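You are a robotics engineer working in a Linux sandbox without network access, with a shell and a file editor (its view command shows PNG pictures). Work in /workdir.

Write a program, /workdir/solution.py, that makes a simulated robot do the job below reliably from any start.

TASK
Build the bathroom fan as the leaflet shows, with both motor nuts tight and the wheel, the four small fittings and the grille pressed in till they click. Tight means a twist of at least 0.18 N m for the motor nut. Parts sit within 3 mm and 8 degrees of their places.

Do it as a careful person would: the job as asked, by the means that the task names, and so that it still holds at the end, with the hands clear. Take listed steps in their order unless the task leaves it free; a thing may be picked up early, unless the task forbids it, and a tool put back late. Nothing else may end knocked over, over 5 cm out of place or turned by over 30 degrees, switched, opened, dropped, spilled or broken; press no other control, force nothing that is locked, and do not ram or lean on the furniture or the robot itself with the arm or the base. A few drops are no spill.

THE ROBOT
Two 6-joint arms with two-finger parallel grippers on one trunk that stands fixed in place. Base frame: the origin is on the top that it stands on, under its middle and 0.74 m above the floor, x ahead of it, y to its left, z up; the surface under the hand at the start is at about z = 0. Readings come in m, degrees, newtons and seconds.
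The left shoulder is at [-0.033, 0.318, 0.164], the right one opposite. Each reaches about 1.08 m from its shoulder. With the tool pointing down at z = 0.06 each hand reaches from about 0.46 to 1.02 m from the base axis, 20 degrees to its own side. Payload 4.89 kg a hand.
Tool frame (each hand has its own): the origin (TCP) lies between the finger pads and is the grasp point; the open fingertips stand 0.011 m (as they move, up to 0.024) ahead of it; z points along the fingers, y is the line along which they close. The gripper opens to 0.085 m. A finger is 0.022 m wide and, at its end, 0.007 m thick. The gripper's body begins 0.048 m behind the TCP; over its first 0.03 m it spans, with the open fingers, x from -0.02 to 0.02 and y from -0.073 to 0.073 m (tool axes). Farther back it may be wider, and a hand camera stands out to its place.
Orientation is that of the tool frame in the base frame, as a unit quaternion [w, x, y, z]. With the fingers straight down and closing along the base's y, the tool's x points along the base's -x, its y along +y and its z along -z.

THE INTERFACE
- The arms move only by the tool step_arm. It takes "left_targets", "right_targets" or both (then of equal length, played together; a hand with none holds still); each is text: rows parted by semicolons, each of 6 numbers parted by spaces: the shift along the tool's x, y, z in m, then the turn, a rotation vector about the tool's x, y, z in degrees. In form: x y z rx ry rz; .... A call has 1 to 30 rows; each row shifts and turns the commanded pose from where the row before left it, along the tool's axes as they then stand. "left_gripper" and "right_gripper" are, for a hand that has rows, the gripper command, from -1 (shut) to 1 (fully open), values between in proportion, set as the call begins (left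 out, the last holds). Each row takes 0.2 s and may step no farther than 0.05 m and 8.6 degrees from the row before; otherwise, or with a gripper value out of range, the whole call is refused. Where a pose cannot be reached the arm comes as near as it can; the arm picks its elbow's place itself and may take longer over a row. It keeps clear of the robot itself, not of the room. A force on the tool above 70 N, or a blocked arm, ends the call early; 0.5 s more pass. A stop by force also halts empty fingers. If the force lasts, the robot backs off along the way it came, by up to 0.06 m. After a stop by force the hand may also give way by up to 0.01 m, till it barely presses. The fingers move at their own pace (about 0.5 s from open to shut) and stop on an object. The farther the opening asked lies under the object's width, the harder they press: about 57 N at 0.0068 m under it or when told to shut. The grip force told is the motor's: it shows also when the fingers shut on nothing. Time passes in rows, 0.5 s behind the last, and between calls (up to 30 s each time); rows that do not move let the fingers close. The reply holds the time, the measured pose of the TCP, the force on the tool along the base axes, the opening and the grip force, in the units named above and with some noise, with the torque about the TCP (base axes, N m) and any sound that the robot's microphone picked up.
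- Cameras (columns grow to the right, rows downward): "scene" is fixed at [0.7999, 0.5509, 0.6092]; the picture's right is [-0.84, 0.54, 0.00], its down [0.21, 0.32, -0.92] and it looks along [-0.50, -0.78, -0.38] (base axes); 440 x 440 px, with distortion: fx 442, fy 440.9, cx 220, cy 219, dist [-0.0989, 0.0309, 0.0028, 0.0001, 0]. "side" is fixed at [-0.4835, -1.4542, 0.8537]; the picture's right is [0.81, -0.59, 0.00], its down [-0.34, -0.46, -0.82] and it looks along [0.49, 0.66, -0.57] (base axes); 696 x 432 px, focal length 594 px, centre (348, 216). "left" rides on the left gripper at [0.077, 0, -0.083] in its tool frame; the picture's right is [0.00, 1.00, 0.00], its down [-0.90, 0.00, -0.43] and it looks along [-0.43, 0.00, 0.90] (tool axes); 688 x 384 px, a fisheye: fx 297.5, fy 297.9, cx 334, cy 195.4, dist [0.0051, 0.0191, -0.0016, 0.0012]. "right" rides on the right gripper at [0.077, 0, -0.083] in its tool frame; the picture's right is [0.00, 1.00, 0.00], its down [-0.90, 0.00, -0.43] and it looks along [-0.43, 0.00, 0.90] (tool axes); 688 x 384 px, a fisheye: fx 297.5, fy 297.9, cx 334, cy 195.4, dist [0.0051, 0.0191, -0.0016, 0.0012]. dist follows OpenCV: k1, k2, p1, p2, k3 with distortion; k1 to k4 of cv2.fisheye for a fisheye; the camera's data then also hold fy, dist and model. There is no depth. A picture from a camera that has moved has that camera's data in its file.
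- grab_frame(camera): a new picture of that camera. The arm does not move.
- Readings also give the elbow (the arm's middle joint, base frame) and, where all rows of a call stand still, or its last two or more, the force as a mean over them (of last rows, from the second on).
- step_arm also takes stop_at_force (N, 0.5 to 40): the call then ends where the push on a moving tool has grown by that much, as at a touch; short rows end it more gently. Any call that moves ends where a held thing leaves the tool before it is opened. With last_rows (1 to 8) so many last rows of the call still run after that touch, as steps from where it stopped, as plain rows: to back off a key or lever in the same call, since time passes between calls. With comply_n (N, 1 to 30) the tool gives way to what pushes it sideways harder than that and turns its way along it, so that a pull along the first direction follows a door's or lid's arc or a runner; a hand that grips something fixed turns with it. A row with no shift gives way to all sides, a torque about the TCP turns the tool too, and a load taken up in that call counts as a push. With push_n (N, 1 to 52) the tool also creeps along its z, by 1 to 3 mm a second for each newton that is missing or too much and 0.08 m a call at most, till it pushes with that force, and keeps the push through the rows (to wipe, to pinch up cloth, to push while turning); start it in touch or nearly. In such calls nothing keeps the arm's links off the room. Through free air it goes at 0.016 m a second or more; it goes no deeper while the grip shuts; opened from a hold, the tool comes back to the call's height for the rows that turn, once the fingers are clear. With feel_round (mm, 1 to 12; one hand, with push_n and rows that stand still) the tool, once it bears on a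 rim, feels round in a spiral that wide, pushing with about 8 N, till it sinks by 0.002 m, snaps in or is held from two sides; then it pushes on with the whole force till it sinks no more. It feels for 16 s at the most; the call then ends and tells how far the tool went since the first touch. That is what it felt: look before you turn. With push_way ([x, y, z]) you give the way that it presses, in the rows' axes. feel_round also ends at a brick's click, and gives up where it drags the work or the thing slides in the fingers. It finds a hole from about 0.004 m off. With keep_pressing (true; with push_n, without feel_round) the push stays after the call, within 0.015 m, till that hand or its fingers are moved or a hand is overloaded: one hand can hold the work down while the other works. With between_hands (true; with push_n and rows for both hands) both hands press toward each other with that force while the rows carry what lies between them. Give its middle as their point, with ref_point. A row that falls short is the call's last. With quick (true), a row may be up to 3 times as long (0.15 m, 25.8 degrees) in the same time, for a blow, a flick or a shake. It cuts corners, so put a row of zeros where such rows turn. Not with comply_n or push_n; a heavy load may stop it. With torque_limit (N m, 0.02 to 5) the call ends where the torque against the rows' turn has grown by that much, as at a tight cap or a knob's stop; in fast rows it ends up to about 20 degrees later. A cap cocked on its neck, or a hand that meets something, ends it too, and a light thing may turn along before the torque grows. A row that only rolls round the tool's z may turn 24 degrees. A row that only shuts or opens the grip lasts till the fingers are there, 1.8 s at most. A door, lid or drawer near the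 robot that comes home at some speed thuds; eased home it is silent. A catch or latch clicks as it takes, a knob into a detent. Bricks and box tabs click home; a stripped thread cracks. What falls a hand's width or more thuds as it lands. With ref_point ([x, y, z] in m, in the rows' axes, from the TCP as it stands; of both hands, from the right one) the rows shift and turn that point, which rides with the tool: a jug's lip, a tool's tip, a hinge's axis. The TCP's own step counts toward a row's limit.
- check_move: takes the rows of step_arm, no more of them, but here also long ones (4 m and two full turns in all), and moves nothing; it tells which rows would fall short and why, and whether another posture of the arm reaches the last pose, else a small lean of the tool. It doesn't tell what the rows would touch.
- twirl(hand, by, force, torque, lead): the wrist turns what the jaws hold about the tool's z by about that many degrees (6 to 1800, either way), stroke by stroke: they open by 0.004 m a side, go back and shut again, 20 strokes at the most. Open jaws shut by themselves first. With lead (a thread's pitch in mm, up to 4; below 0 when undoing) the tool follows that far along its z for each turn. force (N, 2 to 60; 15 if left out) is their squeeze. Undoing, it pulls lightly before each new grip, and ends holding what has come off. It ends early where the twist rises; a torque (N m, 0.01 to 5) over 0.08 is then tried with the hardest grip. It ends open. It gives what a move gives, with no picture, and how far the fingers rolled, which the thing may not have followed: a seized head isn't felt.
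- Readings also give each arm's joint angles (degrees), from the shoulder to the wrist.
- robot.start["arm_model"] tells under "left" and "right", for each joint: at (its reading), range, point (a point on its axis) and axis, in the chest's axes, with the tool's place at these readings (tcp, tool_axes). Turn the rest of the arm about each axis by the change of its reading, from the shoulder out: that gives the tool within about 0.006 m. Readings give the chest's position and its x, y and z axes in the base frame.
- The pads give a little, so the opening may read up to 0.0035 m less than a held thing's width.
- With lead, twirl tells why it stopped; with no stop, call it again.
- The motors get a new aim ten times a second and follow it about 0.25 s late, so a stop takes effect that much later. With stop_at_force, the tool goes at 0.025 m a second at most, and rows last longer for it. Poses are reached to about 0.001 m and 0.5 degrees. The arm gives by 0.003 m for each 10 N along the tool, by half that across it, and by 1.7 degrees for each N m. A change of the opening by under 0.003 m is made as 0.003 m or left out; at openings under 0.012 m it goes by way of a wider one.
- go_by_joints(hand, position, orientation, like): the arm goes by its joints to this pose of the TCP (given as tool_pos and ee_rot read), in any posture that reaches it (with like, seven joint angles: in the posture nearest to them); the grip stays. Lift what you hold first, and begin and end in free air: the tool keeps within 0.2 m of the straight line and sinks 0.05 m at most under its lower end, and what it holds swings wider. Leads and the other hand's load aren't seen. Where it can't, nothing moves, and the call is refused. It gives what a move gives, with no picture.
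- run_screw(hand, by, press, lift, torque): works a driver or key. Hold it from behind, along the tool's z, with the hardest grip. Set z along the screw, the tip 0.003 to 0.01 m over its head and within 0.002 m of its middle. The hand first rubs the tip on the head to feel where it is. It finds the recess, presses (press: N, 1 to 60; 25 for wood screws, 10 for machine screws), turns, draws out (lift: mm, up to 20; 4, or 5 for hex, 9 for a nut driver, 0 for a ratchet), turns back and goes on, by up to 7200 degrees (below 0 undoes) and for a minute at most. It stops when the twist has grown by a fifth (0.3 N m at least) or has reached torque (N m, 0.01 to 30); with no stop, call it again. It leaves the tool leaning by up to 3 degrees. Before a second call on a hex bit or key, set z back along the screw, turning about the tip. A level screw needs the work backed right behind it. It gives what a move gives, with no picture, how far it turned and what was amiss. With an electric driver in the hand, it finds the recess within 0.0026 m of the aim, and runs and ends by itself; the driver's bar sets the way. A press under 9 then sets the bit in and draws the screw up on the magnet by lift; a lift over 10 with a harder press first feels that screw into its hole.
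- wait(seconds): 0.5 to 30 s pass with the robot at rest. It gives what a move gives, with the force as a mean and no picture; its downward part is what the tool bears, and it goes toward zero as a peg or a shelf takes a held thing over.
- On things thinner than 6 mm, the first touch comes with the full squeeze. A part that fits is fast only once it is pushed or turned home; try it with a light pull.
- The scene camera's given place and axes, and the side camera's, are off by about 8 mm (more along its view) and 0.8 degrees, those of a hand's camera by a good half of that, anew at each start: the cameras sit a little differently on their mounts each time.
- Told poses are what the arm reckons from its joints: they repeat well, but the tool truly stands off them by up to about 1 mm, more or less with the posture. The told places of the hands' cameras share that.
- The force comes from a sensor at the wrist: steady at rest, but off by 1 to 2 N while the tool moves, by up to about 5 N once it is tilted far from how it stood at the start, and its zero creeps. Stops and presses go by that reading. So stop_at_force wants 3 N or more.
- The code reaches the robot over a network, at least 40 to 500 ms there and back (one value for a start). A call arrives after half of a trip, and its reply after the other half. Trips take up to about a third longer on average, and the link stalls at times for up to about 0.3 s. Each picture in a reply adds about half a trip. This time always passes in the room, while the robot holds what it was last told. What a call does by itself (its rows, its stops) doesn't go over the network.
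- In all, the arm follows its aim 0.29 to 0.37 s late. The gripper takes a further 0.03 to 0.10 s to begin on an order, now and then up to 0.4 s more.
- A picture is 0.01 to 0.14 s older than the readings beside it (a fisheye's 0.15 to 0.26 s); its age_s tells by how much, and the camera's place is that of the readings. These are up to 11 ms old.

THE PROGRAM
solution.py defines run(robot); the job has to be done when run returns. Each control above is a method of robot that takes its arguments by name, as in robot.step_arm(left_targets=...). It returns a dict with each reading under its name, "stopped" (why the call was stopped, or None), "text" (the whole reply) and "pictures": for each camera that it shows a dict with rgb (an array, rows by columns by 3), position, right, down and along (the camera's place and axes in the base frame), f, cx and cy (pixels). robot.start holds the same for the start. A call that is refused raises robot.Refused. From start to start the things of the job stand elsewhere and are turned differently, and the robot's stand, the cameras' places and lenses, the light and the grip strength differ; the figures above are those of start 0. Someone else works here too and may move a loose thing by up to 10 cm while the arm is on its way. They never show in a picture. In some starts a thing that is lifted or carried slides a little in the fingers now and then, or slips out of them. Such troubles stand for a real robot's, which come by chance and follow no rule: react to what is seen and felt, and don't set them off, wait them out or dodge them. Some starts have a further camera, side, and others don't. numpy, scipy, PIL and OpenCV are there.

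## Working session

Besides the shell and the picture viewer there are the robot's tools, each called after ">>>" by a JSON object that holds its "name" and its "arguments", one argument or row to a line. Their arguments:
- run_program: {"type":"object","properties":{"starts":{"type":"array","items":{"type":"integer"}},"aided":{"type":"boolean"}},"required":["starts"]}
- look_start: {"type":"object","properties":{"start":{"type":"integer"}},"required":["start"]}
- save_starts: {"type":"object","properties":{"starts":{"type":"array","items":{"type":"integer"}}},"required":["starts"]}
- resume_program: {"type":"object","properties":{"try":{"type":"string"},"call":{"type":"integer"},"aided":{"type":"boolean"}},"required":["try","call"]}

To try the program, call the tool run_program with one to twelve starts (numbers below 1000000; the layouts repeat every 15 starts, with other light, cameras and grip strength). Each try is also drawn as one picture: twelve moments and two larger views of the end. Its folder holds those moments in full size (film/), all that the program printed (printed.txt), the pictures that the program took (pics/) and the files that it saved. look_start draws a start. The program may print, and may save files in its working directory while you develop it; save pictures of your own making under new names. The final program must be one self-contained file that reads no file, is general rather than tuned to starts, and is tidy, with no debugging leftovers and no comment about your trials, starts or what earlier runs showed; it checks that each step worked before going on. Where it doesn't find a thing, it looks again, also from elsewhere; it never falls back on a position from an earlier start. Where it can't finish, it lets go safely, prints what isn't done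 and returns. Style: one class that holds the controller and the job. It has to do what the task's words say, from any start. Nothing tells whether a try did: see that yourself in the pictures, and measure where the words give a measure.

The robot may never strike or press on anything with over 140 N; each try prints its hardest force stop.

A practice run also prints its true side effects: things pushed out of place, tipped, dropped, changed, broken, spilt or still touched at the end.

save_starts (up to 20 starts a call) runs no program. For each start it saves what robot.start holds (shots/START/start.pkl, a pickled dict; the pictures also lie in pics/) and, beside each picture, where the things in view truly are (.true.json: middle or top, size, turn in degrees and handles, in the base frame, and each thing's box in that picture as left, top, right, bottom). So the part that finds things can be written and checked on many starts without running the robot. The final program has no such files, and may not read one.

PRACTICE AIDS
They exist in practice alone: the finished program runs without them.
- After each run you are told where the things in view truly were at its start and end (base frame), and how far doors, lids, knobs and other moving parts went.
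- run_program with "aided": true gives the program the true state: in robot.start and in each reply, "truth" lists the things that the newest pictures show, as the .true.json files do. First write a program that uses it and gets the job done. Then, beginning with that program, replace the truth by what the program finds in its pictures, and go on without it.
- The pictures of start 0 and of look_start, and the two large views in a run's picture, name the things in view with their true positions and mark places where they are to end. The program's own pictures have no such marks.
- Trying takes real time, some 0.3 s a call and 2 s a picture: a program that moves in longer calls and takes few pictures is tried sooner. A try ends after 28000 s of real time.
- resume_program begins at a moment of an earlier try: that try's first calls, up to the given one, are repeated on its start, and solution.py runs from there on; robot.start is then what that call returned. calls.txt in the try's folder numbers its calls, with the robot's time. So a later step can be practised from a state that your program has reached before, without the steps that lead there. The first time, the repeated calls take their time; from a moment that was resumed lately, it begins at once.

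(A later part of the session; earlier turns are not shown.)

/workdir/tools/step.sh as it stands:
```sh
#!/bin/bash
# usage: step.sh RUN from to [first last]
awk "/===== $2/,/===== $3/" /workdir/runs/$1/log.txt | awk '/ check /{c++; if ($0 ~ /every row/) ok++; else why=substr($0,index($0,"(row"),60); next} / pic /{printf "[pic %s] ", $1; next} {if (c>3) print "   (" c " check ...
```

>>> {"name": "run_program", "arguments": {
  "starts": [91,92,93,94,95,96,97,98,99,100,101,102]
}}

```text
start 91: the program ran to its end; ended at 853 s after 548 calls; force stops 0; side effects: none; picture: runs/032_start91/film.png
truly, at the start (base frame, m): fan housing middle [0.355, -0.613, 0.041], turned -82.0 degrees; motor mount middle [0.096, -0.297, 0.006], turned 83.0 degrees; fan motor middle [0.33, -0.859, 0.038], turned -88.0 degrees; motor mount middle [0.271, -0.143, 0.006], turned -10.0 degrees; duct collar middle [0.441, -0.959, 0.051], turned -88.0 degrees; motor nut middle [0.186, -0.282, 0.008], turned -165.0 degrees; motor capacitor middle [0.349, -1.007, 0.019], turned 153.0 degrees; motor nut middle [0.233, -0.39, 0.014], turned -90.0 degrees; blower wheel middle [0.435, -0.825, 0.019], turned -88.0 degrees; fan grille middle [0.383, -0.3, 0.023], turned -90.0 degrees; fan receptacle middle [0.263, -0.815, 0.016], turned -142.0 degrees; cable gland middle [0.117, -0.946, 0.014], turned 61.0 degrees; humidity sensor middle [0.251, -0.977, 0.022], turned -88.0 degrees; fan parts board middle [0.356, -0.893, 0.006], turned -88.0 degrees
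truly, at the end (base frame, m): fan housing middle [0.354, -0.611, 0.041], turned -82.0 degrees; motor mount middle [0.345, -0.545, 0.026], turned -90.0 degrees; motor mount middle [0.361, -0.667, 0.026], turned 0.0 degrees; duct collar middle [0.369, -0.728, 0.048], turned -82.0 degrees; motor nut middle [0.345, -0.545, 0.042], turned 89.0 degrees; motor capacitor middle [0.414, -0.538, 0.059], turned -48.0 degrees; motor nut middle [0.361, -0.668, 0.042], turned 149.0 degrees; blower wheel middle [0.353, -0.606, 0.067], turned -95.0 degrees; fan grille middle [0.353, -0.606, 0.092], turned -82.0 degrees; fan receptacle middle [0.276, -0.556, 0.055], turned -82.0 degrees; cable gland middle [0.292, -0.675, 0.054], turned 129.0 degrees; humidity sensor middle [0.431, -0.656, 0.056], turned -82.0 degrees; fan leaflet middle [0.629, -0.576, 0.133], turned -92.0 degrees; fan parts board middle [0.356, -0.893, 0.006], turned -88.0 degrees; fan grille board middle [0.352, -0.3, 0.006], turned -90.0 degrees; orange crew t-shirt middle [0.192, 0.143, 0.044], its own corners (two of the hem, then the upper outer ends) [[0.098, 0.135, 0.003], [0.202, 0.162, 0.002], [0.111, 0.014, 0.012], [0.123, 0.202, 0.001]], the middle of its top edge [0.302, 0.111, 0.004], 12% lying open
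The fan is built.

start 92: the program ran to its end; ended at 880 s after 577 calls; force stops 0; side effects: none; picture: runs/032_start92/film.png
truly, at the start (base frame, m): fan housing middle [0.348, -0.606, 0.041], turned -94.0 degrees; motor mount middle [0.284, -0.141, 0.006], turned -20.0 degrees; fan motor middle [0.332, -0.846, 0.038], turned 93.0 degrees; motor mount middle [0.241, -0.147, 0.006], turned -10.0 degrees; duct collar middle [0.427, -0.976, 0.051], turned 1.0 degrees; motor nut middle [0.221, -0.195, 0.014], turned 149.0 degrees; motor capacitor middle [0.371, -1.005, 0.019], turned 128.0 degrees; motor nut middle [0.241, -0.358, 0.014], turned -84.0 degrees; blower wheel middle [0.43, -0.833, 0.019], turned -87.0 degrees; fan grille middle [0.383, -0.3, 0.023], turned -90.0 degrees; fan receptacle middle [0.251, -0.796, 0.016], turned 68.0 degrees; cable gland middle [0.217, -0.92, 0.02], turned -57.0 degrees; humidity sensor middle [0.249, -0.989, 0.022], turned -87.0 degrees; fan parts board middle [0.352, -0.903, 0.006], turned -87.0 degrees
truly, at the end (base frame, m): fan housing middle [0.347, -0.607, 0.041], turned -93.0 degrees; motor mount middle [0.344, -0.666, 0.026], turned -99.0 degrees; fan motor middle [0.348, -0.604, 0.04], turned 87.0 degrees; motor mount middle [0.35, -0.54, 0.026], turned 179.0 degrees; duct collar middle [0.342, -0.725, 0.048], turned -93.0 degrees; motor nut middle [0.35, -0.541, 0.042], turned 76.0 degrees; motor capacitor middle [0.421, -0.546, 0.059], turned 167.0 degrees; motor nut middle [0.344, -0.665, 0.042], turned 142.0 degrees; blower wheel middle [0.348, -0.604, 0.067], turned -90.0 degrees; fan grille middle [0.347, -0.603, 0.092], turned -93.0 degrees; fan receptacle middle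 [0.28, -0.54, 0.055], turned 87.0 degrees; cable gland middle [0.274, -0.659, 0.054], turned -15.0 degrees; humidity sensor middle [0.414, -0.666, 0.056], turned -93.0 degrees; fan leaflet middle [0.629, -0.569, 0.133], turned -92.0 degrees; fan parts board middle [0.352, -0.903, 0.006], turned -87.0 degrees; fan grille board middle [0.35, -0.3, 0.006], turned -90.0 degrees
mount 2: it does not sit in the fingers as it should
The fan is built.

start 93: the program ran to its end; ended at 969 s after 576 calls; force stops 0; side effects: none; picture: runs/032_start93/film.png
truly, at the start (base frame, m): fan housing middle [0.334, -0.601, 0.041], turned 24.0 degrees; motor mount middle [0.139, -0.232, 0.006], turned 101.0 degrees; fan motor middle [0.325, -0.855, 0.038], turned -90.0 degrees; motor mount middle [0.254, -0.141, 0.006], turned -61.0 degrees; duct collar middle [0.453, -0.975, 0.051], turned 70.0 degrees; motor nut middle [0.185, -0.312, 0.008], turned 155.0 degrees; motor capacitor middle [0.344, -0.981, 0.019], turned 123.0 degrees; motor nut middle [0.233, -0.39, 0.014], turned -90.0 degrees; blower wheel middle [0.432, -0.825, 0.019], turned -90.0 degrees; fan grille middle [0.383, -0.3, 0.023], turned -90.0 degrees; fan receptacle middle [0.242, -0.805, 0.021], turned -90.0 degrees; cable gland middle [0.128, -0.917, 0.014], turned -32.0 degrees; humidity sensor middle [0.28, -0.97, 0.016], turned -90.0 degrees; fan parts board middle [0.35, -0.89, 0.006], turned -90.0 degrees
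truly, at the end (base frame, m): fan housing middle [0.332, -0.602, 0.041], turned 24.0 degrees; motor mount middle [0.385, -0.579, 0.026], turned 102.0 degrees; fan motor middle [0.328, -0.604, 0.04], turned 24.0 degrees; motor mount middle [0.272, -0.628, 0.026], turned -127.0 degrees; duct collar middle [0.44, -0.555, 0.048], turned 24.0 degrees; motor nut middle [0.271, -0.628, 0.042], turned 79.0 degrees; motor capacitor middle [0.245, -0.564, 0.059], turned -107.0 degrees; motor nut middle [0.385, -0.579, 0.042], turned -156.0 degrees; blower wheel middle [0.328, -0.604, 0.067], turned -97.0 degrees; fan grille middle [0.328, -0.603, 0.092], turned -156.0 degrees; fan receptacle middle [0.301, -0.692, 0.055], turned -156.0 degrees; cable gland middle [0.411, -0.644, 0.054], turned -22.0 degrees; humidity sensor middle [0.355, -0.515, 0.056], turned 24.0 degrees; fan leaflet middle [0.623, -0.566, 0.133], turned -89.0 degrees; fan parts board middle [0.35, -0.89, 0.006], turned -90.0 degrees; fan grille board middle [0.353, -0.3, 0.006], turned -90.0 degrees
mount 2: it does not sit in the fingers as it should
The fan is built.

start 94: the program ran to its end; ended at 1719 s after 854 calls; force stops 0; side effects: none; picture: runs/032_start94/film.png
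truly, at the start (base frame, m): fan housing middle [0.304, -0.58, 0.041], turned 168.0 degrees; motor mount middle [0.245, -0.334, 0.012], turned -18.0 degrees; fan motor middle [0.325, -0.855, 0.038], turned -90.0 degrees; motor mount middle [0.271, -0.143, 0.006], turned 65.0 degrees; duct collar middle [0.423, -0.99, 0.051], turned -67.0 degrees; motor nut middle [0.081, -0.28, 0.008], turned -176.0 degrees; motor capacitor middle [0.281, -0.985, 0.019], turned 47.0 degrees; motor nut middle [0.233, -0.39, 0.014], turned -90.0 degrees; blower wheel middle [0.436, -0.81, 0.019], turned 101.0 degrees; fan grille middle [0.383, -0.3, 0.023], turned -90.0 degrees; fan receptacle middle [0.272, -0.808, 0.016], turned -57.0 degrees; cable gland middle [0.132, -0.864, 0.014], turned -53.0 degrees; humidity sensor middle [0.242, -0.97, 0.022], turned -90.0 degrees; fan parts board middle [0.35, -0.89, 0.006], turned -90.0 degrees; fan grille board middle [0.35, -0.3, 0.006], turned -90.0 degrees; orange crew t-shirt middle [0.192, 0.143, 0.044], its own corners (two of the hem, then the upper outer ends) [[0.098, 0.135, 0.003], [0.202, 0.162, 0.002], [0.111, 0.014, 0.012], [0.123, 0.202, 0.001]], the middle of its top edge [0.302, 0.111, 0.004], 12% lying open
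truly, at the end (base frame, m): fan housing middle [0.306, -0.578, 0.041], turned 168.0 degrees; motor mount middle [0.37, -0.591, 0.026], turned -44.0 degrees; fan motor middle [0.31, -0.579, 0.04], turned -12.0 degrees; motor mount middle [0.25, -0.565, 0.026], turned -38.0 degrees; duct collar middle [0.191, -0.553, 0.048], turned 168.0 degrees; motor nut middle [0.25, -0.566, 0.042], turned 62.0 degrees; motor capacitor middle [0.354, -0.659, 0.059], turned 103.0 degrees; motor nut middle [0.371, -0.592, 0.042], turned 31.0 degrees; blower wheel middle [0.31, -0.579, 0.067], turned 106.0 degrees; fan grille middle [0.31, -0.579, 0.092], turned 168.0 degrees; fan receptacle middle [0.384, -0.523, 0.055], turned -12.0 degrees; cable gland middle [0.266, -0.498, 0.054], turned -103.0 degrees; humidity sensor middle [0.237, -0.635, 0.056], turned 168.0 degrees; fan leaflet middle [0.627, -0.593, 0.133], turned -91.0 degrees; fan grille board middle [0.35, -0.3, 0.006], turned -90.0 degrees; fan parts board middle [0.35, -0.89, 0.006], turned -90.0 degrees
nut 1: it has left the fingers
nut 1: it has left the fingers
nut 2: it has left the fingers
collar: it has left the fingers
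collar: it has left the fingers
The fan is built.

start 95: the program ran to its end; ended at 995 s after 625 calls; force stops 0; side effects: none; picture: runs/032_start95/film.png
truly, at the start (base frame, m): fan housing middle [0.355, -0.595, 0.041], turned 150.0 degrees; motor mount middle [0.126, -0.295, 0.006], turned 92.0 degrees; fan motor middle [0.325, -0.855, 0.038], turned -90.0 degrees; motor mount middle [0.265, -0.147, 0.006], turned 105.0 degrees; duct collar middle [0.438, -0.96, 0.051], turned 27.0 degrees; motor nut middle [0.065, -0.302, 0.008], turned -29.0 degrees; motor capacitor middle [0.355, -0.982, 0.019], turned 118.0 degrees; motor nut middle [0.233, -0.39, 0.014], turned -90.0 degrees; blower wheel middle [0.432, -0.825, 0.019], turned -90.0 degrees; fan grille middle [0.383, -0.3, 0.023], turned -90.0 degrees; fan receptacle middle [0.303, -0.972, 0.016], turned 24.0 degrees; cable gland middle [0.229, -0.902, 0.02], turned -171.0 degrees; humidity sensor middle [0.242, -0.97, 0.022], turned -90.0 degrees; fan parts board middle [0.35, -0.89, 0.006], turned -90.0 degrees; orange crew t-shirt middle [0.192, 0.143, 0.044], its own corners (two of the hem, then the upper outer ends) [[0.098, 0.135, 0.003], [0.202, 0.162, 0.002], [0.111, 0.014, 0.012], [0.123, 0.202, 0.001]], the middle of its top edge [0.302, 0.111, 0.004], 12% lying open; fan grille board middle [0.35, -0.3, 0.006], turned -90.0 degrees
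truly, at the end (base frame, m): fan housing middle [0.355, -0.594, 0.041], turned 149.0 degrees; motor mount middle [0.412, -0.627, 0.026], turned 143.0 degrees; fan motor middle [0.359, -0.596, 0.04], turned -30.0 degrees; motor mount middle [0.305, -0.564, 0.026], turned -30.0 degrees; duct collar middle [0.254, -0.534, 0.048], turned 149.0 degrees; motor nut middle [0.306, -0.564, 0.042], turned 3.0 degrees; motor capacitor middle [0.375, -0.687, 0.059], turned 49.0 degrees; motor nut middle [0.412, -0.628, 0.042], turned -146.0 degrees; blower wheel middle [0.359, -0.596, 0.067], turned -91.0 degrees; fan grille middle [0.359, -0.596, 0.092], turned -31.0 degrees; fan receptacle middle [0.446, -0.567, 0.055], turned -31.0 degrees; cable gland middle [0.343, -0.505, 0.054], turned 128.0 degrees; humidity sensor middle [0.272, -0.625, 0.056], turned 149.0 degrees; fan leaflet middle [0.621, -0.584, 0.133], turned -90.0 degrees; fan parts board middle [0.35, -0.89, 0.006], turned -90.0 degrees; fan grille board middle [0.35, -0.3, 0.006], turned -90.0 degrees
motor: it has left the fingers
grille: it does not find its way in
The fan is built.

start 96: the program ran to its end; ended at 906 s after 555 calls; force stops 0; side effects: none; picture: runs/032_start96/film.png
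truly, at the start (base frame, m): fan housing middle [0.357, -0.603, 0.041], turned 151.0 degrees; motor mount middle [0.097, -0.281, 0.006], turned -108.0 degrees; fan motor middle [0.325, -0.855, 0.038], turned -90.0 degrees; motor mount middle [0.216, -0.136, 0.006], turned 100.0 degrees; duct collar middle [0.416, -0.974, 0.051], turned 1.0 degrees; motor nut middle [0.063, -0.194, 0.008], turned 177.0 degrees; motor capacitor middle [0.334, -1.004, 0.019], turned 40.0 degrees; motor nut middle [0.233, -0.39, 0.014], turned -90.0 degrees; blower wheel middle [0.434, -0.859, 0.019], turned 92.0 degrees; fan grille middle [0.383, -0.3, 0.023], turned -90.0 degrees; fan receptacle middle [0.242, -0.805, 0.021], turned -90.0 degrees; cable gland middle [0.169, -0.895, 0.014], turned -75.0 degrees; humidity sensor middle [0.25, -1.003, 0.016], turned 1.0 degrees; fan parts board middle [0.35, -0.89, 0.006], turned -90.0 degrees
truly, at the end (base frame, m): fan housing middle [0.358, -0.601, 0.041], turned 150.0 degrees; motor mount middle [0.307, -0.572, 0.026], turned -169.0 degrees; fan motor middle [0.36, -0.603, 0.04], turned -30.0 degrees; motor mount middle [0.415, -0.633, 0.026], turned -7.0 degrees; duct collar middle [0.255, -0.543, 0.048], turned 150.0 degrees; motor nut middle [0.307, -0.572, 0.042], turned 92.0 degrees; motor capacitor middle [0.378, -0.693, 0.059], turned 70.0 degrees; motor nut middle [0.415, -0.634, 0.042], turned -160.0 degrees; blower wheel middle [0.36, -0.603, 0.067], turned 77.0 degrees; fan grille middle [0.361, -0.603, 0.092], turned 150.0 degrees; fan receptacle middle [0.448, -0.572, 0.055], turned 150.0 degrees; cable gland middle [0.344, -0.512, 0.054], turned -137.0 degrees; humidity sensor middle [0.274, -0.634, 0.056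], turned 150.0 degrees; fan leaflet middle [0.629, -0.557, 0.133], turned -92.0 degrees; fan parts board middle [0.35, -0.89, 0.006], turned -90.0 degrees; fan grille board middle [0.35, -0.3, 0.006], turned -90.0 degrees
The fan is built.

start 97: the program ran to its end; ended at 944 s after 556 calls; force stops 0; side effects: none; picture: runs/032_start97/film.png
truly, at the start (base frame, m): fan housing middle [0.368, -0.596, 0.041], turned -88.0 degrees; motor mount middle [0.16, -0.139, 0.006], turned 84.0 degrees; fan motor middle [0.325, -0.855, 0.038], turned -90.0 degrees; motor mount middle [0.253, -0.135, 0.006], turned 65.0 degrees; duct collar middle [0.408, -0.93, 0.051], turned 94.0 degrees; motor nut middle [0.19, -0.278, 0.01], turned 24.0 degrees; motor capacitor middle [0.284, -0.966, 0.019], turned 117.0 degrees; motor nut middle [0.232, -0.394, 0.014], turned -90.0 degrees; blower wheel middle [0.432, -0.825, 0.019], turned -90.0 degrees; fan grille middle [0.383, -0.305, 0.023], turned -90.0 degrees; fan receptacle middle [0.24, -0.791, 0.016], turned 76.0 degrees; cable gland middle [0.15, -0.845, 0.014], turned 135.0 degrees; humidity sensor middle [0.242, -0.97, 0.022], turned -90.0 degrees; fan parts board middle [0.35, -0.89, 0.006], turned -90.0 degrees; fan grille board middle [0.35, -0.305, 0.006], turned -90.0 degrees; orange crew t-shirt middle [0.192, 0.143, 0.044], its own corners (two of the hem, then the upper outer ends) [[0.098, 0.135, 0.003], [0.202, 0.162, 0.002], [0.111, 0.014, 0.012], [0.123, 0.202, 0.001]], the middle of its top edge [0.302, 0.111, 0.004], 12% lying open
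truly, at the end (base frame, m): fan housing middle [0.369, -0.591, 0.041], turned -88.0 degrees; motor mount middle [0.372, -0.648, 0.026], turned 10.0 degrees; fan motor middle [0.369, -0.586, 0.04], turned -87.0 degrees; motor mount middle [0.366, -0.525, 0.026], turned -92.0 degrees; duct collar middle [0.375, -0.709, 0.048], turned -88.0 degrees; motor nut middle [0.367, -0.525, 0.042], turned -88.0 degrees; motor capacitor middle [0.437, -0.524, 0.059], turned 178.0 degrees; motor nut middle [0.372, -0.649, 0.042], turned 142.0 degrees; blower wheel middle [0.369, -0.586, 0.067], turned -103.0 degrees; fan grille middle [0.369, -0.587, 0.092], turned -87.0 degrees; fan receptacle middle [0.297, -0.53, 0.055], turned 93.0 degrees; cable gland middle [0.302, -0.65, 0.054], turned -163.0 degrees; humidity sensor middle [0.441, -0.644, 0.056], turned 92.0 degrees; fan leaflet middle [0.626, -0.557, 0.133], turned -93.0 degrees; fan grille board middle [0.351, -0.305, 0.006], turned -91.0 degrees; fan parts board middle [0.35, -0.89, 0.006], turned -90.0 degrees
The fan is built.

start 98: the program ran to its end; ended at 946 s after 534 calls; force stops 0; side effects: none; picture: runs/032_start98/film.png
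truly, at the start (base frame, m): fan housing middle [0.319, -0.634, 0.041], turned 93.0 degrees; motor mount middle [0.092, -0.248, 0.006], turned 128.0 degrees; fan motor middle [0.325, -0.855, 0.038], turned -90.0 degrees; motor mount middle [0.129, -0.181, 0.006], turned 92.0 degrees; duct collar middle [0.419, -0.972, 0.051], turned -66.0 degrees; motor nut middle [0.165, -0.306, 0.008], turned 6.0 degrees; motor capacitor middle [0.325, -0.982, 0.025], turned -90.0 degrees; motor nut middle [0.233, -0.39, 0.014], turned -90.0 degrees; blower wheel middle [0.432, -0.825, 0.019], turned -90.0 degrees; fan grille middle [0.383, -0.3, 0.023], turned -90.0 degrees; fan receptacle middle [0.272, -0.806, 0.016], turned -85.0 degrees; cable gland middle [0.155, -0.863, 0.014], turned 138.0 degrees; humidity sensor middle [0.272, -0.969, 0.016], turned -158.0 degrees; fan parts board middle [0.35, -0.89, 0.006], turned -90.0 degrees; orange crew t-shirt middle [0.192, 0.143, 0.044], its own corners (two of the hem, then the upper outer ends) [[0.098, 0.135, 0.003], [0.202, 0.162, 0.002], [0.111, 0.014, 0.012], [0.123, 0.202, 0.001]], the middle of its top edge [0.302, 0.111, 0.004], 12% lying open; fan grille board middle [0.35, -0.3, 0.006], turned -90.0 degrees
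truly, at the end (base frame, m): fan housing middle [0.317, -0.633, 0.041], turned 93.0 degrees; motor mount middle [0.32, -0.698, 0.026], turned 101.0 degrees; fan motor middle [0.317, -0.637, 0.04], turned -87.0 degrees; motor mount middle [0.314, -0.574, 0.026], turned -26.0 degrees; duct collar middle [0.311, -0.515, 0.048], turned 93.0 degrees; motor nut middle [0.32, -0.699, 0.042], turned -139.0 degrees; motor capacitor middle [0.25, -0.7, 0.059], turned -72.0 degrees; motor nut middle [0.314, -0.575, 0.042], turned 144.0 degrees; blower wheel middle [0.317, -0.637, 0.067], turned -88.0 degrees; fan grille middle [0.317, -0.637, 0.092], turned -87.0 degrees; fan receptacle middle [0.39, -0.694, 0.055], turned 93.0 degrees; cable gland middle [0.384, -0.574, 0.054], turned -175.0 degrees; humidity sensor middle [0.245, -0.58, 0.056], turned -88.0 degrees; fan parts board middle [0.35, -0.89, 0.006], turned -90.0 degrees; fan leaflet middle [0.624, -0.547, 0.133], turned -87.0 degrees; orange crew t-shirt middle [0.192, 0.143, 0.044], its own corners (two of the hem, then the upper outer ends) [[0.098, 0.135, 0.003], [0.202, 0.162, 0.002], [0.111, 0.014, 0.012], [0.123, 0.202, 0.001]], the middle of its top edge [0.302, 0.111, 0.004], 12% lying open
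The fan is built.

start 99: the program ran to its end; ended at 925 s after 568 calls; force stops 0; side effects: none; picture: runs/032_start99/film.png
truly, at the start (base frame, m): fan housing middle [0.349, -0.59, 0.041], turned 76.0 degrees; motor mount middle [0.292, -0.14, 0.006], turned 68.0 degrees; fan motor middle [0.325, -0.855, 0.038], turned -90.0 degrees; motor mount middle [0.139, -0.148, 0.006], turned 96.0 degrees; duct collar middle [0.406, -0.951, 0.051], turned 144.0 degrees; motor nut middle [0.087, -0.268, 0.008], turned -43.0 degrees; motor capacitor middle [0.29, -0.987, 0.019], turned 123.0 degrees; motor nut middle [0.233, -0.39, 0.014], turned -90.0 degrees; blower wheel middle [0.432, -0.825, 0.019], turned -90.0 degrees; fan grille middle [0.383, -0.3, 0.023], turned -90.0 degrees; fan receptacle middle [0.269, -0.779, 0.016], turned -178.0 degrees; cable gland middle [0.066, -0.941, 0.014], turned 150.0 degrees; humidity sensor middle [0.242, -0.97, 0.022], turned -90.0 degrees; fan parts board middle [0.35, -0.89, 0.006], turned -90.0 degrees
truly, at the end (base frame, m): fan housing middle [0.349, -0.591, 0.041], turned 73.0 degrees; motor mount middle [0.33, -0.653, 0.026], turned -113.0 degrees; fan motor middle [0.349, -0.596, 0.04], turned -107.0 degrees; motor mount middle [0.365, -0.535, 0.026], turned 27.0 degrees; duct collar middle [0.384, -0.478, 0.048], turned 73.0 degrees; motor nut middle [0.366, -0.535, 0.042], turned 112.0 degrees; motor capacitor middle [0.264, -0.632, 0.058], turned 138.0 degrees; motor nut middle [0.33, -0.654, 0.042], turned 140.0 degrees; blower wheel middle [0.349, -0.596, 0.067], turned -95.0 degrees; fan grille middle [0.348, -0.595, 0.092], turned -107.0 degrees; fan receptacle middle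 [0.398, -0.672, 0.055], turned 73.0 degrees; cable gland middle [0.433, -0.558, 0.054], turned -165.0 degrees; humidity sensor middle [0.299, -0.517, 0.056], turned 73.0 degrees; fan leaflet middle [0.63, -0.616, 0.133], turned -92.0 degrees; fan parts board middle [0.35, -0.89, 0.006], turned -90.0 degrees; fan grille board middle [0.35, -0.3, 0.006], turned -90.0 degrees
The fan is built.

start 100: the program ran to its end; ended at 870 s after 546 calls; force stops 1, the hardest at 88 N; side effects: none; picture: runs/032_start100/film.png
truly, at the start (base frame, m): fan housing middle [0.312, -0.601, 0.041], turned -22.0 degrees; motor mount middle [0.251, -0.195, 0.012], turned -7.0 degrees; fan motor middle [0.328, -0.87, 0.038], turned -89.0 degrees; motor mount middle [0.124, -0.169, 0.006], turned -88.0 degrees; duct collar middle [0.452, -0.999, 0.051], turned -110.0 degrees; motor nut middle [0.123, -0.248, 0.008], turned 159.0 degrees; motor capacitor middle [0.309, -0.987, 0.019], turned -94.0 degrees; motor nut middle [0.231, -0.363, 0.014], turned -148.0 degrees; blower wheel middle [0.435, -0.838, 0.019], turned -89.0 degrees; fan grille middle [0.383, -0.3, 0.023], turned -90.0 degrees; fan receptacle middle [0.244, -0.823, 0.021], turned -89.0 degrees; cable gland middle [0.169, -0.914, 0.014], turned 76.0 degrees; humidity sensor middle [0.248, -0.987, 0.022], turned -89.0 degrees; fan parts board middle [0.354, -0.905, 0.006], turned -89.0 degrees; fan grille board middle [0.35, -0.3, 0.006], turned -90.0 degrees
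truly, at the end (base frame, m): fan housing middle [0.309, -0.596, 0.041], turned -25.0 degrees; motor mount middle [0.25, -0.569, 0.026], turned -48.0 degrees; fan motor middle [0.305, -0.595, 0.04], turned -25.0 degrees; motor mount middle [0.361, -0.62, 0.026], turned -133.0 degrees; duct collar middle [0.417, -0.645, 0.048], turned -25.0 degrees; motor nut middle [0.362, -0.621, 0.042], turned 68.0 degrees; motor capacitor middle [0.28, -0.506, 0.059], turned -110.0 degrees; motor nut middle [0.249, -0.569, 0.042], turned 98.0 degrees; blower wheel middle [0.305, -0.595, 0.067], turned -98.0 degrees; fan grille middle [0.305, -0.595, 0.092], turned 155.0 degrees; fan receptacle middle [0.222, -0.633, 0.055], turned 156.0 degrees; cable gland middle [0.331, -0.683, 0.054], turned 37.0 degrees; humidity sensor middle [0.389, -0.556, 0.056], turned 155.0 degrees; fan leaflet middle [0.622, -0.577, 0.133], turned -90.0 degrees; fan grille board middle [0.35, -0.3, 0.006], turned -90.0 degrees; fan parts board middle [0.354, -0.905, 0.006], turned -89.0 degrees
The fan is built.

start 101: the program ran to its end; ended at 788 s after 495 calls; force stops 0; side effects: none; picture: runs/032_start101/film.png
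truly, at the start (base frame, m): fan housing middle [0.312, -0.581, 0.041], turned 90.0 degrees; motor mount middle [0.054, -0.204, 0.006], turned -53.0 degrees; fan motor middle [0.325, -0.855, 0.038], turned -90.0 degrees; motor mount middle [0.239, -0.148, 0.006], turned 129.0 degrees; duct collar middle [0.396, -0.993, 0.051], turned -108.0 degrees; motor nut middle [0.238, -0.207, 0.014], turned 144.0 degrees; motor capacitor middle [0.325, -0.982, 0.025], turned -90.0 degrees; motor nut middle [0.233, -0.39, 0.014], turned -90.0 degrees; blower wheel middle [0.439, -0.857, 0.019], turned 17.0 degrees; fan grille middle [0.383, -0.3, 0.023], turned -90.0 degrees; fan receptacle middle [0.253, -0.818, 0.016], turned 60.0 degrees; cable gland middle [0.14, -0.895, 0.014], turned 154.0 degrees; humidity sensor middle [0.242, -0.97, 0.022], turned -90.0 degrees; fan parts board middle [0.35, -0.89, 0.006], turned -90.0 degrees; orange crew t-shirt middle [0.192, 0.143, 0.044], its own corners (two of the hem, then the upper outer ends) [[0.098, 0.135, 0.003], [0.202, 0.162, 0.002], [0.111, 0.014, 0.012], [0.123, 0.202, 0.001]], the middle of its top edge [0.302, 0.111, 0.004], 12% lying open; fan grille board middle [0.35, -0.3, 0.006], turned -90.0 degrees
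truly, at the end (base frame, m): fan housing middle [0.313, -0.581, 0.041], turned 90.0 degrees; motor mount middle [0.313, -0.523, 0.026], turned 172.0 degrees; fan motor middle [0.313, -0.586, 0.04], turned -90.0 degrees; motor mount middle [0.312, -0.647, 0.026], turned -40.0 degrees; duct collar middle [0.312, -0.463, 0.048], turned 90.0 degrees; motor nut middle [0.313, -0.648, 0.042], turned 3.0 degrees; motor capacitor middle [0.243, -0.646, 0.059], turned -106.0 degrees; motor nut middle [0.313, -0.524, 0.042], turned 157.0 degrees; blower wheel middle [0.313, -0.586, 0.067], turned 2.0 degrees; fan grille middle [0.313, -0.586, 0.092], turned -90.0 degrees; fan receptacle middle [0.383, -0.645, 0.055], turned 90.0 degrees; cable gland middle [0.383, -0.525, 0.054], turned -157.0 degrees; humidity sensor middle [0.243, -0.526, 0.056], turned 90.0 degrees; fan leaflet middle [0.626, -0.595, 0.133], turned -93.0 degrees; fan grille board middle [0.35, -0.3, 0.006], turned -90.0 degrees; fan parts board middle [0.35, -0.89, 0.006], turned -90.0 degrees
The fan is built.

start 102: the program ran to its end; ended at 1150 s after 717 calls; force stops 0; side effects: none; picture: runs/032_start102/film.png
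truly, at the start (base frame, m): fan housing middle [0.293, -0.583, 0.041], turned -161.0 degrees; motor mount middle [0.138, -0.256, 0.006], turned 50.0 degrees; fan motor middle [0.325, -0.855, 0.038], turned -90.0 degrees; motor mount middle [0.132, -0.133, 0.006], turned -79.0 degrees; duct collar middle [0.462, -0.975, 0.051], turned -66.0 degrees; motor nut middle [0.073, -0.255, 0.008], turned 145.0 degrees; motor capacitor middle [0.355, -0.993, 0.019], turned -3.0 degrees; motor nut middle [0.233, -0.39, 0.014], turned -90.0 degrees; blower wheel middle [0.432, -0.825, 0.019], turned -90.0 degrees; fan grille middle [0.383, -0.3, 0.023], turned -90.0 degrees; fan receptacle middle [0.273, -0.78, 0.016], turned 109.0 degrees; cable gland middle [0.124, -0.866, 0.014], turned 47.0 degrees; humidity sensor middle [0.234, -0.992, 0.016], turned -42.0 degrees; fan parts board middle [0.35, -0.89, 0.006], turned -90.0 degrees
truly, at the end (base frame, m): fan housing middle [0.301, -0.583, 0.041], turned -164.0 degrees; fan motor middle [0.305, -0.582, 0.04], turned 16.0 degrees; motor mount middle [0.365, -0.565, 0.026], turned -167.0 degrees; duct collar middle [0.188, -0.616, 0.048], turned -164.0 degrees; motor nut middle [0.365, -0.565, 0.042], turned 29.0 degrees; motor capacitor middle [0.382, -0.634, 0.059], turned 81.0 degrees; motor nut middle [0.246, -0.599, 0.042], turned -129.0 degrees; blower wheel middle [0.305, -0.582, 0.067], turned -85.0 degrees; fan grille middle [0.305, -0.582, 0.092], turned -164.0 degrees; fan receptacle middle [0.344, -0.499, 0.055], turned 16.0 degrees; cable gland middle [0.229, -0.531, 0.054], turned -131.0 degrees; humidity sensor middle [0.267, -0.666, 0.056], turned 15.0 degrees; fan leaflet middle [0.636, -0.594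, 0.133], turned -89.0 degrees; fan grille board middle [0.35, -0.3, 0.006], turned -90.0 degrees; fan parts board middle [0.35, -0.89, 0.006], turned -90.0 degrees; orange crew t-shirt middle [0.192, 0.143, 0.044], its own corners (two of the hem, then the upper outer ends) [[0.098, 0.135, 0.003], [0.202, 0.162, 0.002], [0.111, 0.014, 0.012], [0.123, 0.202, 0.001]], the middle of its top edge [0.302, 0.111, 0.004], 12% lying open
mount 2: it does not sit in the fingers as it should
collar: it does not find its way in
collar: it does not find its way in
collar: it does not find its way in
The fan is built.
```

```bash
cd /workdir; ls runs/032_start100 | head; cat tools/calls.py | cut -c1-220; grep -n -i "force\b.*stop\|stopped\|70 N" runs/032_start100/calls.txt | grep -v "stop_at_force" | head -5 | cut -c1-300; sed -n 20,24p runs/032_start100/calls.txt | cut -c1-300
```

```text
calls.txt
film
film.png
pics
printed.txt
solution.py
"""calls.py RUN firstpic lastpic: compact list of the calls between two pictures"""
import sys,glob
R=f'/workdir/runs/{sys.argv[1]}/';L=open(R+'calls.txt').read().splitlines()
N=sorted(int(f.split('/')[-1].split('_')[0]) for f in glob.glob(R+'pics/*right.png'))[1:]
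m=dict(zip([i for i,l in enumerate(L) if 'grab_frame' in l],N))
a=min(i for i in m if m[i]>=int(sys.argv[2]));z=max(i for i in m if m[i]<=int(sys.argv[3]));z=len(L) if z==max(m) else z
T=[float(l.split()[1]) for l in L]
print(' | '.join(L[i].split()[0]+(' PIC%d @%.0f'%(m[i],T[i]) if i in m else ' c' if 'check' in L[i] else ' %.1f'%(T[i]-T[i-1])) for i in range(a,min(z+1,len(L)))))
20 27.0 s check_move
21 30.1 s step_arm
22 30.5 s grab_frame
23 30.6 s check_move
24 33.7 s step_arm
```

View /workdir/runs/032_start100/film.png

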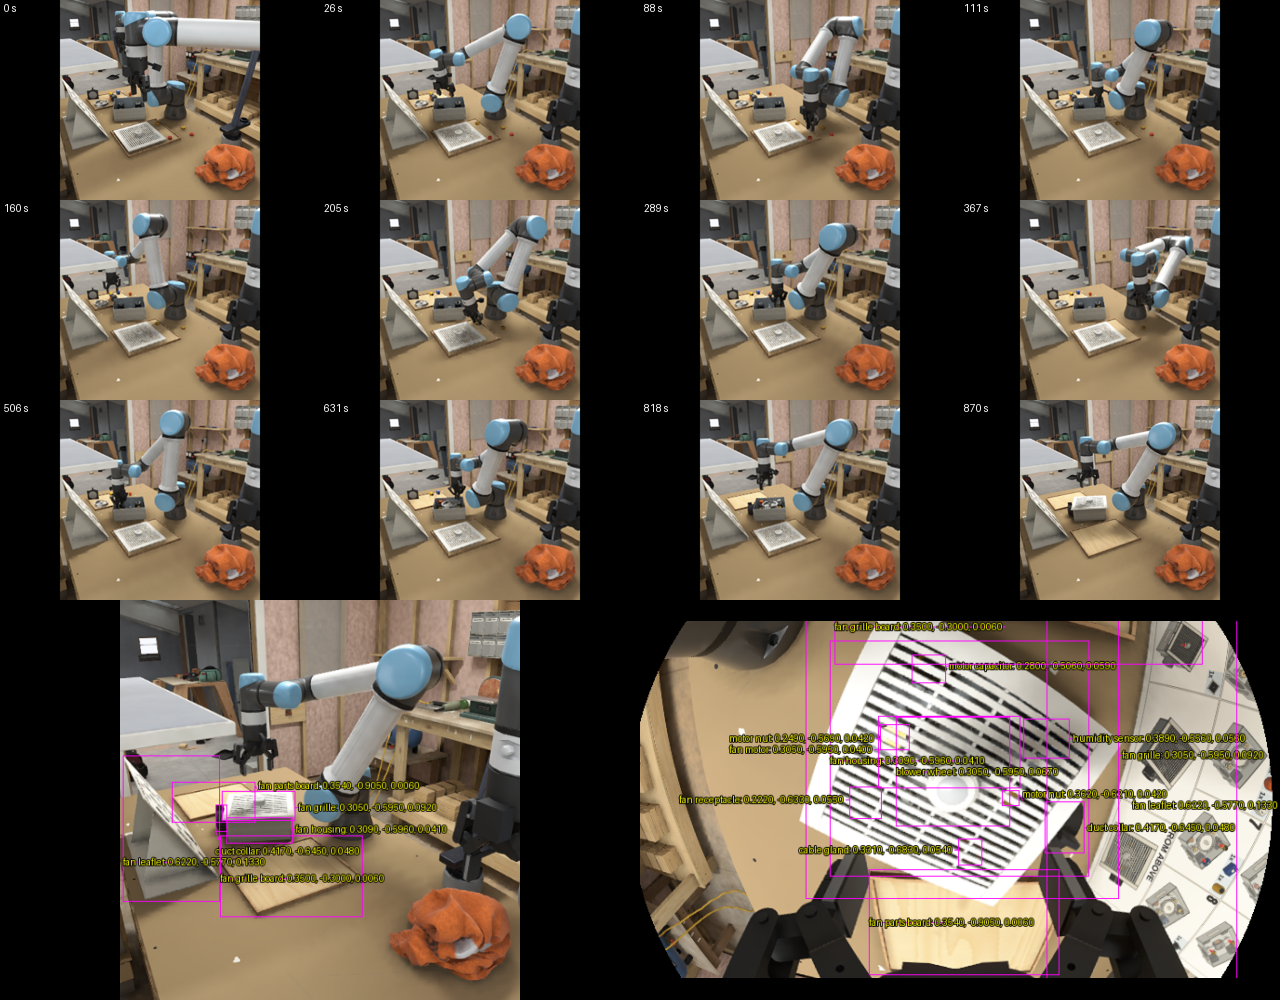

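```bash
cd /workdir && cat > tools/durs.py <<'EOF'
"""durs.py RUN [first last]: call durations; P = picture"""
import sys
L=[l.split() for l in open(f'/workdir/runs/{sys.argv[1]}/calls.txt').read().splitlines()]
a,z=(int(sys.argv[2]),int(sys.argv[3])) if len(sys.argv)>2 else (1,9999)
s=''
for p,l in zip(L,L[1:]):
    if a<=int(l[0])<=z:
        d=float(l[1])-float(p[1])
        s+=f'\n{l[0]}P@{float(l[1]):.0f} ' if 'grab' in l[3] else 'c' if 'check' in l[3] else ' %.1f'%d
print(s)
EOF
python3 tools/durs.py 032_start100 29 999; ls runs/032_start100/film
```

```text
c 6.8 3.3
32P@80 c 3.1
35P@83 cc 3.1
39P@88 cc 0.9 2.8 1.1
45P@94  1.1 2.2c 3.3
50P@102  3.7
52P@106  1.1 2.3 1.5c 1.1 1.1 1.6 1.7 1.9cc 3.9
65P@124 cc 0.9 2.7 1.1 1.1
72P@132  1.1 1.3c 4.1
77P@139  3.8
79P@143  1.2 2.3 0.9c 1.3 1.1 1.4 1.7 1.1cc 2.9
92P@158 cc 0.9 0.9 2.7 1.7
99P@167  1.2 1.3c 2.5
104P@172  4.7
106P@177  2.1 1.5c 1.3 1.5 1.4 1.7 1.1cc 3.0
118P@196 cc 1.0 2.7 1.7
124P@207  1.2 1.3c 2.7 2.1 1.5 1.3cc 1.7
135P@221 c 2.0 2.5
139P@227 cc 1.7
143P@230 cc 0.8 2.8 1.7
149P@237  1.1 1.3c 3.9
154P@244  3.7
156P@248  1.7 1.5 0.9 0.9 1.7 1.3 3.7 1.1 3.6 1.2 6.0 1.9 3.5 1.1 5.1 1.1 3.6 0.8 1.4 4.3 2.4 3.4 1.3 6.2 1.9 3.5 1.0 1.0 4.5 2.0 3.5 1.3 3.9 1.1 2.9 1.1 0.9 0.9 0.9 1.5c 1.1 5.1 1.4 1.7 1.1cc 4.3
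206P@360 cc 1.1 4.7
211P@367 cc 4.5
215P@380 cc 1.0 2.6 1.7
221P@394  1.1 1.3c 1.9 2.1 1.4 1.4cc 1.9
232P@407 cc 1.1 2.7 1.7
238P@414  1.2 1.3c 3.7
243P@421  3.7
245P@425  1.1 0.9 1.4 1.5 0.9 0.9 2.0 1.3 5.1 2.0 3.5 1.1 4.0 1.2 3.6 1.0 6.8 2.3 3.5 0.9 1.1 4.5 1.1 3.5 1.1 5.6 1.9 3.5 1.1 5.5 2.0 3.5 0.9 1.3 3.1 1.1 2.9 0.9 1.1 0.9 0.9 0.9 0.9 0.9 1.1c 1.1 4.8 1.3 1.7 1.1cc 2.3
300P@535 cc 0.9 0.9 2.7 1.1
307P@541  1.1 1.3c 1.9
312P@546  2.7
314P@549  1.7 1.5 1.5c 1.1 1.1 1.5 1.6 1.8 1.1cc 2.9
328P@566 cc 0.9 2.7 1.7
334P@572  1.1 1.3c 2.3
339P@577  3.6
341P@581  1.2 1.6 1.5c 1.1 1.1 1.4 1.7 1.7 1.1ccccc 4.1
358P@599 cc 0.9 2.7 0.9 0.9 1.7
366P@607  1.1 1.3c 3.7
371P@614  3.9
373P@618  1.1 1.3 1.5 1.5c 1.3 1.1 1.4 1.7 1.7 1.1ccccc 4.1
391P@637 ccc 0.9 2.7 1.7
398P@644  1.2 1.3c 3.8
403P@650  3.7
405P@654  1.1 1.6 0.9c 1.3 1.1 1.4 1.7 1.7 1.7 1.1cc 3.7
420P@674 c 1.0 4.9
424P@680 cc 5.4
428P@691 cc 0.9 0.9 2.7 1.7
435P@704  1.2 1.3c 3.5 2.1 0.9 1.3cc 2.9
446P@719 cc 0.9 2.7 0.9 1.7
453P@726  1.1 1.3c 3.1
458P@732  3.6
460P@736  1.1 0.9 1.4 1.5 1.5c 1.4 1.1 1.3 1.7 1.7 1.1cc 4.8
476P@756 cc 1.8 2.7 1.1
482P@764  1.2 1.3c 3.1
487P@770  3.1
489P@773  1.3 1.0 0.9 1.7 1.5 23.8 1.5c 1.0 1.1 0.9 1.6 1.7 0.9c 2.5
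506P@815 c 3.1
509P@819 c 3.1
512P@822 c 3.0
515P@826 cc 6.5
519P@837 cc 0.8 2.7 1.1
525P@842  1.2 1.3c 3.7
530P@849  2.1
532P@852  1.1 1.5 1.5c 0.9 1.7 1.4 1.7 1.7 2.3 0.9 0.9 1.1 1.2
00_0s.png
01_26s.png
02_88s.png
03_111s.png
04_160s.png
05_205s.png
06_289s.png
07_367s.png
08_506s.png
09_631s.png
10_818s.png
11_870s.png
```

```bash
cd /workdir && for r in 032_start{91,92,93,94,95,96,97,98,99,100,101,102} 030_start90; do echo -n "$r: "; python3 tools/durs.py $r | tail -1 | tr '\n' ' '; echo -n "   || collar: "; python3 tools/durs.py $r | tail -9 | head -1; done | cut -c1-200; echo; for r in 025_start42 025_start43; do tools/step.sh $r grille END | tail -9; done; grep -l "70 N\|above 70" runs/0*/log.txt | head
```

```text
032_start91: 533P@834  1.0 1.5 1.5c 0.9 2.1 1.3 1.7 1.7 1.7 0.8 0.9 0.9 1.0 1.5    || collar: 491P@780  1.2 0.8 0.9 1.3 0.9 3.5 1.5c 1.1 1.1 1.4 1.7 0.9c 3.7
032_start92: 562P@862  1.0 1.5 1.5c 0.8 1.7 1.4 1.7 1.6 1.7 0.8 0.9 0.8 1.1 1.3    || collar: 523P@811  1.3 0.9 3.5 1.5c 1.0 1.1 1.3 1.7 0.9c 4.3
032_start93: 561P@950  1.2 1.5 1.7c 1.2 1.1 1.5 1.8 1.8 1.7 1.0 1.0 1.0 1.2 1.3    || collar: 520P@892  1.3 1.4 1.0 3.6 1.7c 1.0 4.0 1.5 1.8 0.9c 3.2
032_start94: 841P@1696  1.7 2.0 2.1c 1.8 1.5 1.8 2.2 2.1 1.4 1.4 1.5 1.8    || collar: 797P@1617  2.1 1.5 4.0 2.0ccccc 1.3 6.4 1.8 2.2 1.3c 3.3
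032_start95: 610P@975  1.0 1.4 1.5c 0.9 3.3 0.9 1.3 1.7 1.8 1.7 0.8 0.8 1.2 1.5    || collar: 571P@907  1.1 1.3 1.5 16.8 2.5c 4.7 1.7 1.6 1.1c 1.9
032_start96: 542P@888  1.7 1.6c 0.9 2.2 1.4 1.7 1.7 1.8 0.9 1.0 1.1 1.4    || collar: 500P@816  1.7 0.9 1.2 1.6 13.7 1.2c 0.9 4.2 1.4 1.8 0.9c 5.3
032_start97: 540P@921  1.4 1.6 1.6c 1.0 1.8 1.5 1.9 1.8 1.9 1.8 1.0 1.0 1.1 1.2 1.4    || collar: 498P@857  1.5 1.0 1.5 1.1 3.7 1.6c 1.0 4.6 1.0 1.5 1.9 1.0c 3.3
032_start98: 520P@925  1.3 1.6 1.8c 1.1 2.3 1.6 1.8 2.0 1.8 1.8 1.1 1.3 1.4    || collar: 479P@860  1.5 1.7 1.1 3.6 1.7c 1.1 5.0 1.7 1.9 1.0c 2.9
032_start99: 554P@908  1.7 1.6c 1.3 1.1 1.4 1.7 1.7 1.8 0.8 0.9 0.9 1.2 1.3    || collar: 513P@854  1.1 1.3 0.9 3.5 1.6c 1.0 2.7 1.3 1.8 0.9c 3.2
032_start100: 532P@852  1.1 1.5 1.5c 0.9 1.7 1.4 1.7 1.7 2.3 0.9 0.9 1.1 1.2    || collar: 489P@773  1.3 1.0 0.9 1.7 1.5 23.8 1.5c 1.0 1.1 0.9 1.6 1.7 0.9c 2.5
032_start101: 481P@770  1.1 1.4 1.5c 1.1 2.1 0.9 1.5 1.7 1.7 1.0 0.9 1.1 1.3    || collar: 441P@713  1.3 1.2 1.0 3.5 1.5c 0.9 4.4 1.4 1.7 1.0c 2.7
032_start102: 703P@1132  1.2 1.6 1.6c 1.2 1.2 1.4 1.8 1.8 1.8 0.9 1.0 1.2 1.4    || collar: 658P@1048  1.3 1.0 1.1 0.9 1.4 1.6 21.1 1.7c 1.0 2.4 1.0 0.9 1.5 1.7 1.0c 5.8
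030_start90: 617P@1027  1.7 1.7c 1.0 1.9 1.4 1.8 1.0 1.0 1.2 1.4    || collar: 577P@971  2.0 1.0 3.6 1.7c 1.2 1.2 1.6 1.8 1.0c 4.4

   >> touch 0.001365 
606 t1043 R x5 {push_n: 20, push_way: [0.0, 0.0, 1.0]} [297.8 -577.9 132.7] yaw -70.3  F [-0.1 2.5 19.0] g 26.8/3
607 t1045 R x5 {push_n: 30, push_way: [0.0, 0.0, 1.0]} [298.0 -578.0 132.6] yaw -70.3  F [-3.8 6.9 30.0] g 26.8/4
608 t1047 R x5 {push_n: 38, push_way: [0.0, 0.0, 1.0]} [297.5 -577.5 131.6] yaw -70.4  F [-6.2 8.9 38.9] g 25.2/8 heard: snap
   >> pressed -0.0001347 
609 t1048 R x1  [297.7 -577.6 143.1] yaw -70.3  F [-0.4 0.0 -0.5] g 26.0/0 stopped in row 1 (right hand): the held thing left the tool
610 t1049 R x1 {stop_at_force: 15} [297.6 -577.7 146.2] yaw -70.3  F [-0.7 -0.3 -0.5] g 26.0/0
611 t1050 R x2  [297.6 -577.5 206.2] yaw -70.3  F [-0.3 0.1 -0.6] g 26.0/0
612 t1052 R x1 {G: 1.0} [297.7 -577.6 206.1] yaw -70.3  F [-0.2 -0.2 -0.9] g 85.2/0
528 t859 R x1 {stop_at_force: 5} [308.8 -599.7 132.9] yaw -76.4  F [0.2 0.1 2.8] g 25.8/0 stopped in row 1 (right hand): TOUCH
   >> touch 0.001165 
529 t861 R x5 {push_n: 20, push_way: [0.0, -0.0, 1.0]} [308.9 -599.9 132.5] yaw -76.4  F [0.0 2.7 20.2] g 26.2/1
530 t862 R x5 {push_n: 30, push_way: [0.0, -0.0, 1.0]} [309.3 -599.4 131.5] yaw -76.4  F [-2.3 8.3 32.1] g 27.0/4 heard: snap
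   >> pressed -0.0002347 
531 t863 R x1  [308.6 -599.2 144.4] yaw -76.4  F [0.2 1.0 1.6] g 25.8/0
532 t864 R x1 {stop_at_force: 15} [308.7 -599.2 144.7] yaw -76.4  F [0.0 1.2 1.3] g 25.8/0
533 t866 R x2  [308.7 -599.2 204.8] yaw -76.4  F [0.2 0.7 1.3] g 25.8/0
534 t867 R x1 {G: 1.0} [308.7 -599.2 204.7] yaw -76.4  F [0.4 0.7 1.3] g 85.1/0
runs/010_start0/log.txt
```

```bash
cd /workdir && for f in runs/02[2-5]_start*/log.txt runs/031_start*/log.txt; do awk -v f=$(basename $(dirname $f)) '/=====/{n=$2} /feel_round/{c[n]++} END{s=""; for(k in c) s=s" "k"x"c[k]; if (s) printf "%s:%s | ", f, s}' $f; done | sed 's/_start/-/g'; echo; for r in $(cd runs; ls -d 026_* 027_* 030_* 032_*); do python3 tools/durs.py $r | tail -16 | awk -v r=$r '{for(i=2;i<=NF;i++){v=$i; gsub("c","",v); if (v+0>9) s=s" "v}} END{if (s) printf "%s:%s | ", r, s}'; done | sed 's/_start/-/g'
```

```text
022-13: capacitorx1 sensorx1 | 022-14: glandx1 sensorx1 | 022-3: capacitorx1 | 022-4: capacitorx1 sensorx1 | 022-6: capacitorx1 | 022-7: capacitorx1 sensorx1 | 023-1: capacitorx1 | 023-10: glandx1 capacitorx1 receptaclex1 | 023-11: capacitorx1 | 023-12: glandx1 | 023-14: capacitorx1 sensorx1 receptaclex1 | 023-19: capacitorx1 | 023-21: capacitorx1 | 023-5: capacitorx1 sensorx1 | 023-8: capacitorx1 sensorx1 | 023-9: glandx1 capacitorx1 nutx1 sensorx1 mountx1 | 024-30: capacitorx1 sensorx1 | 024-31: capacitorx1 receptaclex1 | 024-33: capacitorx1 | 024-35: mountx1 | 024-36: capacitorx1 mountx1 | 024-37: capacitorx1 | 024-38: capacitorx1 | 024-39: capacitorx1 mountx1 | 024-40: capacitorx1 | 024-41: capacitorx1 | 025-42: capacitorx1 receptaclex1 | 025-43: glandx1 capacitorx1 | 025-44: capacitorx1 | 025-45: capacitorx1 collarx1 receptaclex1 | 025-46: capacitorx1 | 025-47: capacitorx1 | 025-49: grillex1 sensorx1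 collarx1 | 025-50: capacitorx1 | 025-51: capacitorx1 sensorx1 | 025-52: capacitorx1 receptaclex1 | 025-54: capacitorx1 | 031-48: capacitorx1 | 031-57: glandx1 receptaclex1 | 031-63: capacitorx1 collarx1 | 031-74: capacitorx1 receptaclex1 | 031-78: collarx1 | 031-87: capacitorx1 | 031-90: capacitorx3 | 
026-60: 17.0 | 026-65: 17.0 | 026-66: 17.1 13.5 | 027-70: 17.3 | 027-71: 17.0 | 027-78: 17.1 10.5 | 030-79: 17.1 | 030-81: 14.3 | 030-82: 11.8 | 030-88: 17.0 | 030-90: 17.0 | 032-100: 23.8 | 032-102: 17.0 21.1 | 032-95: 16.8 | 032-96: 13.7 | 
```

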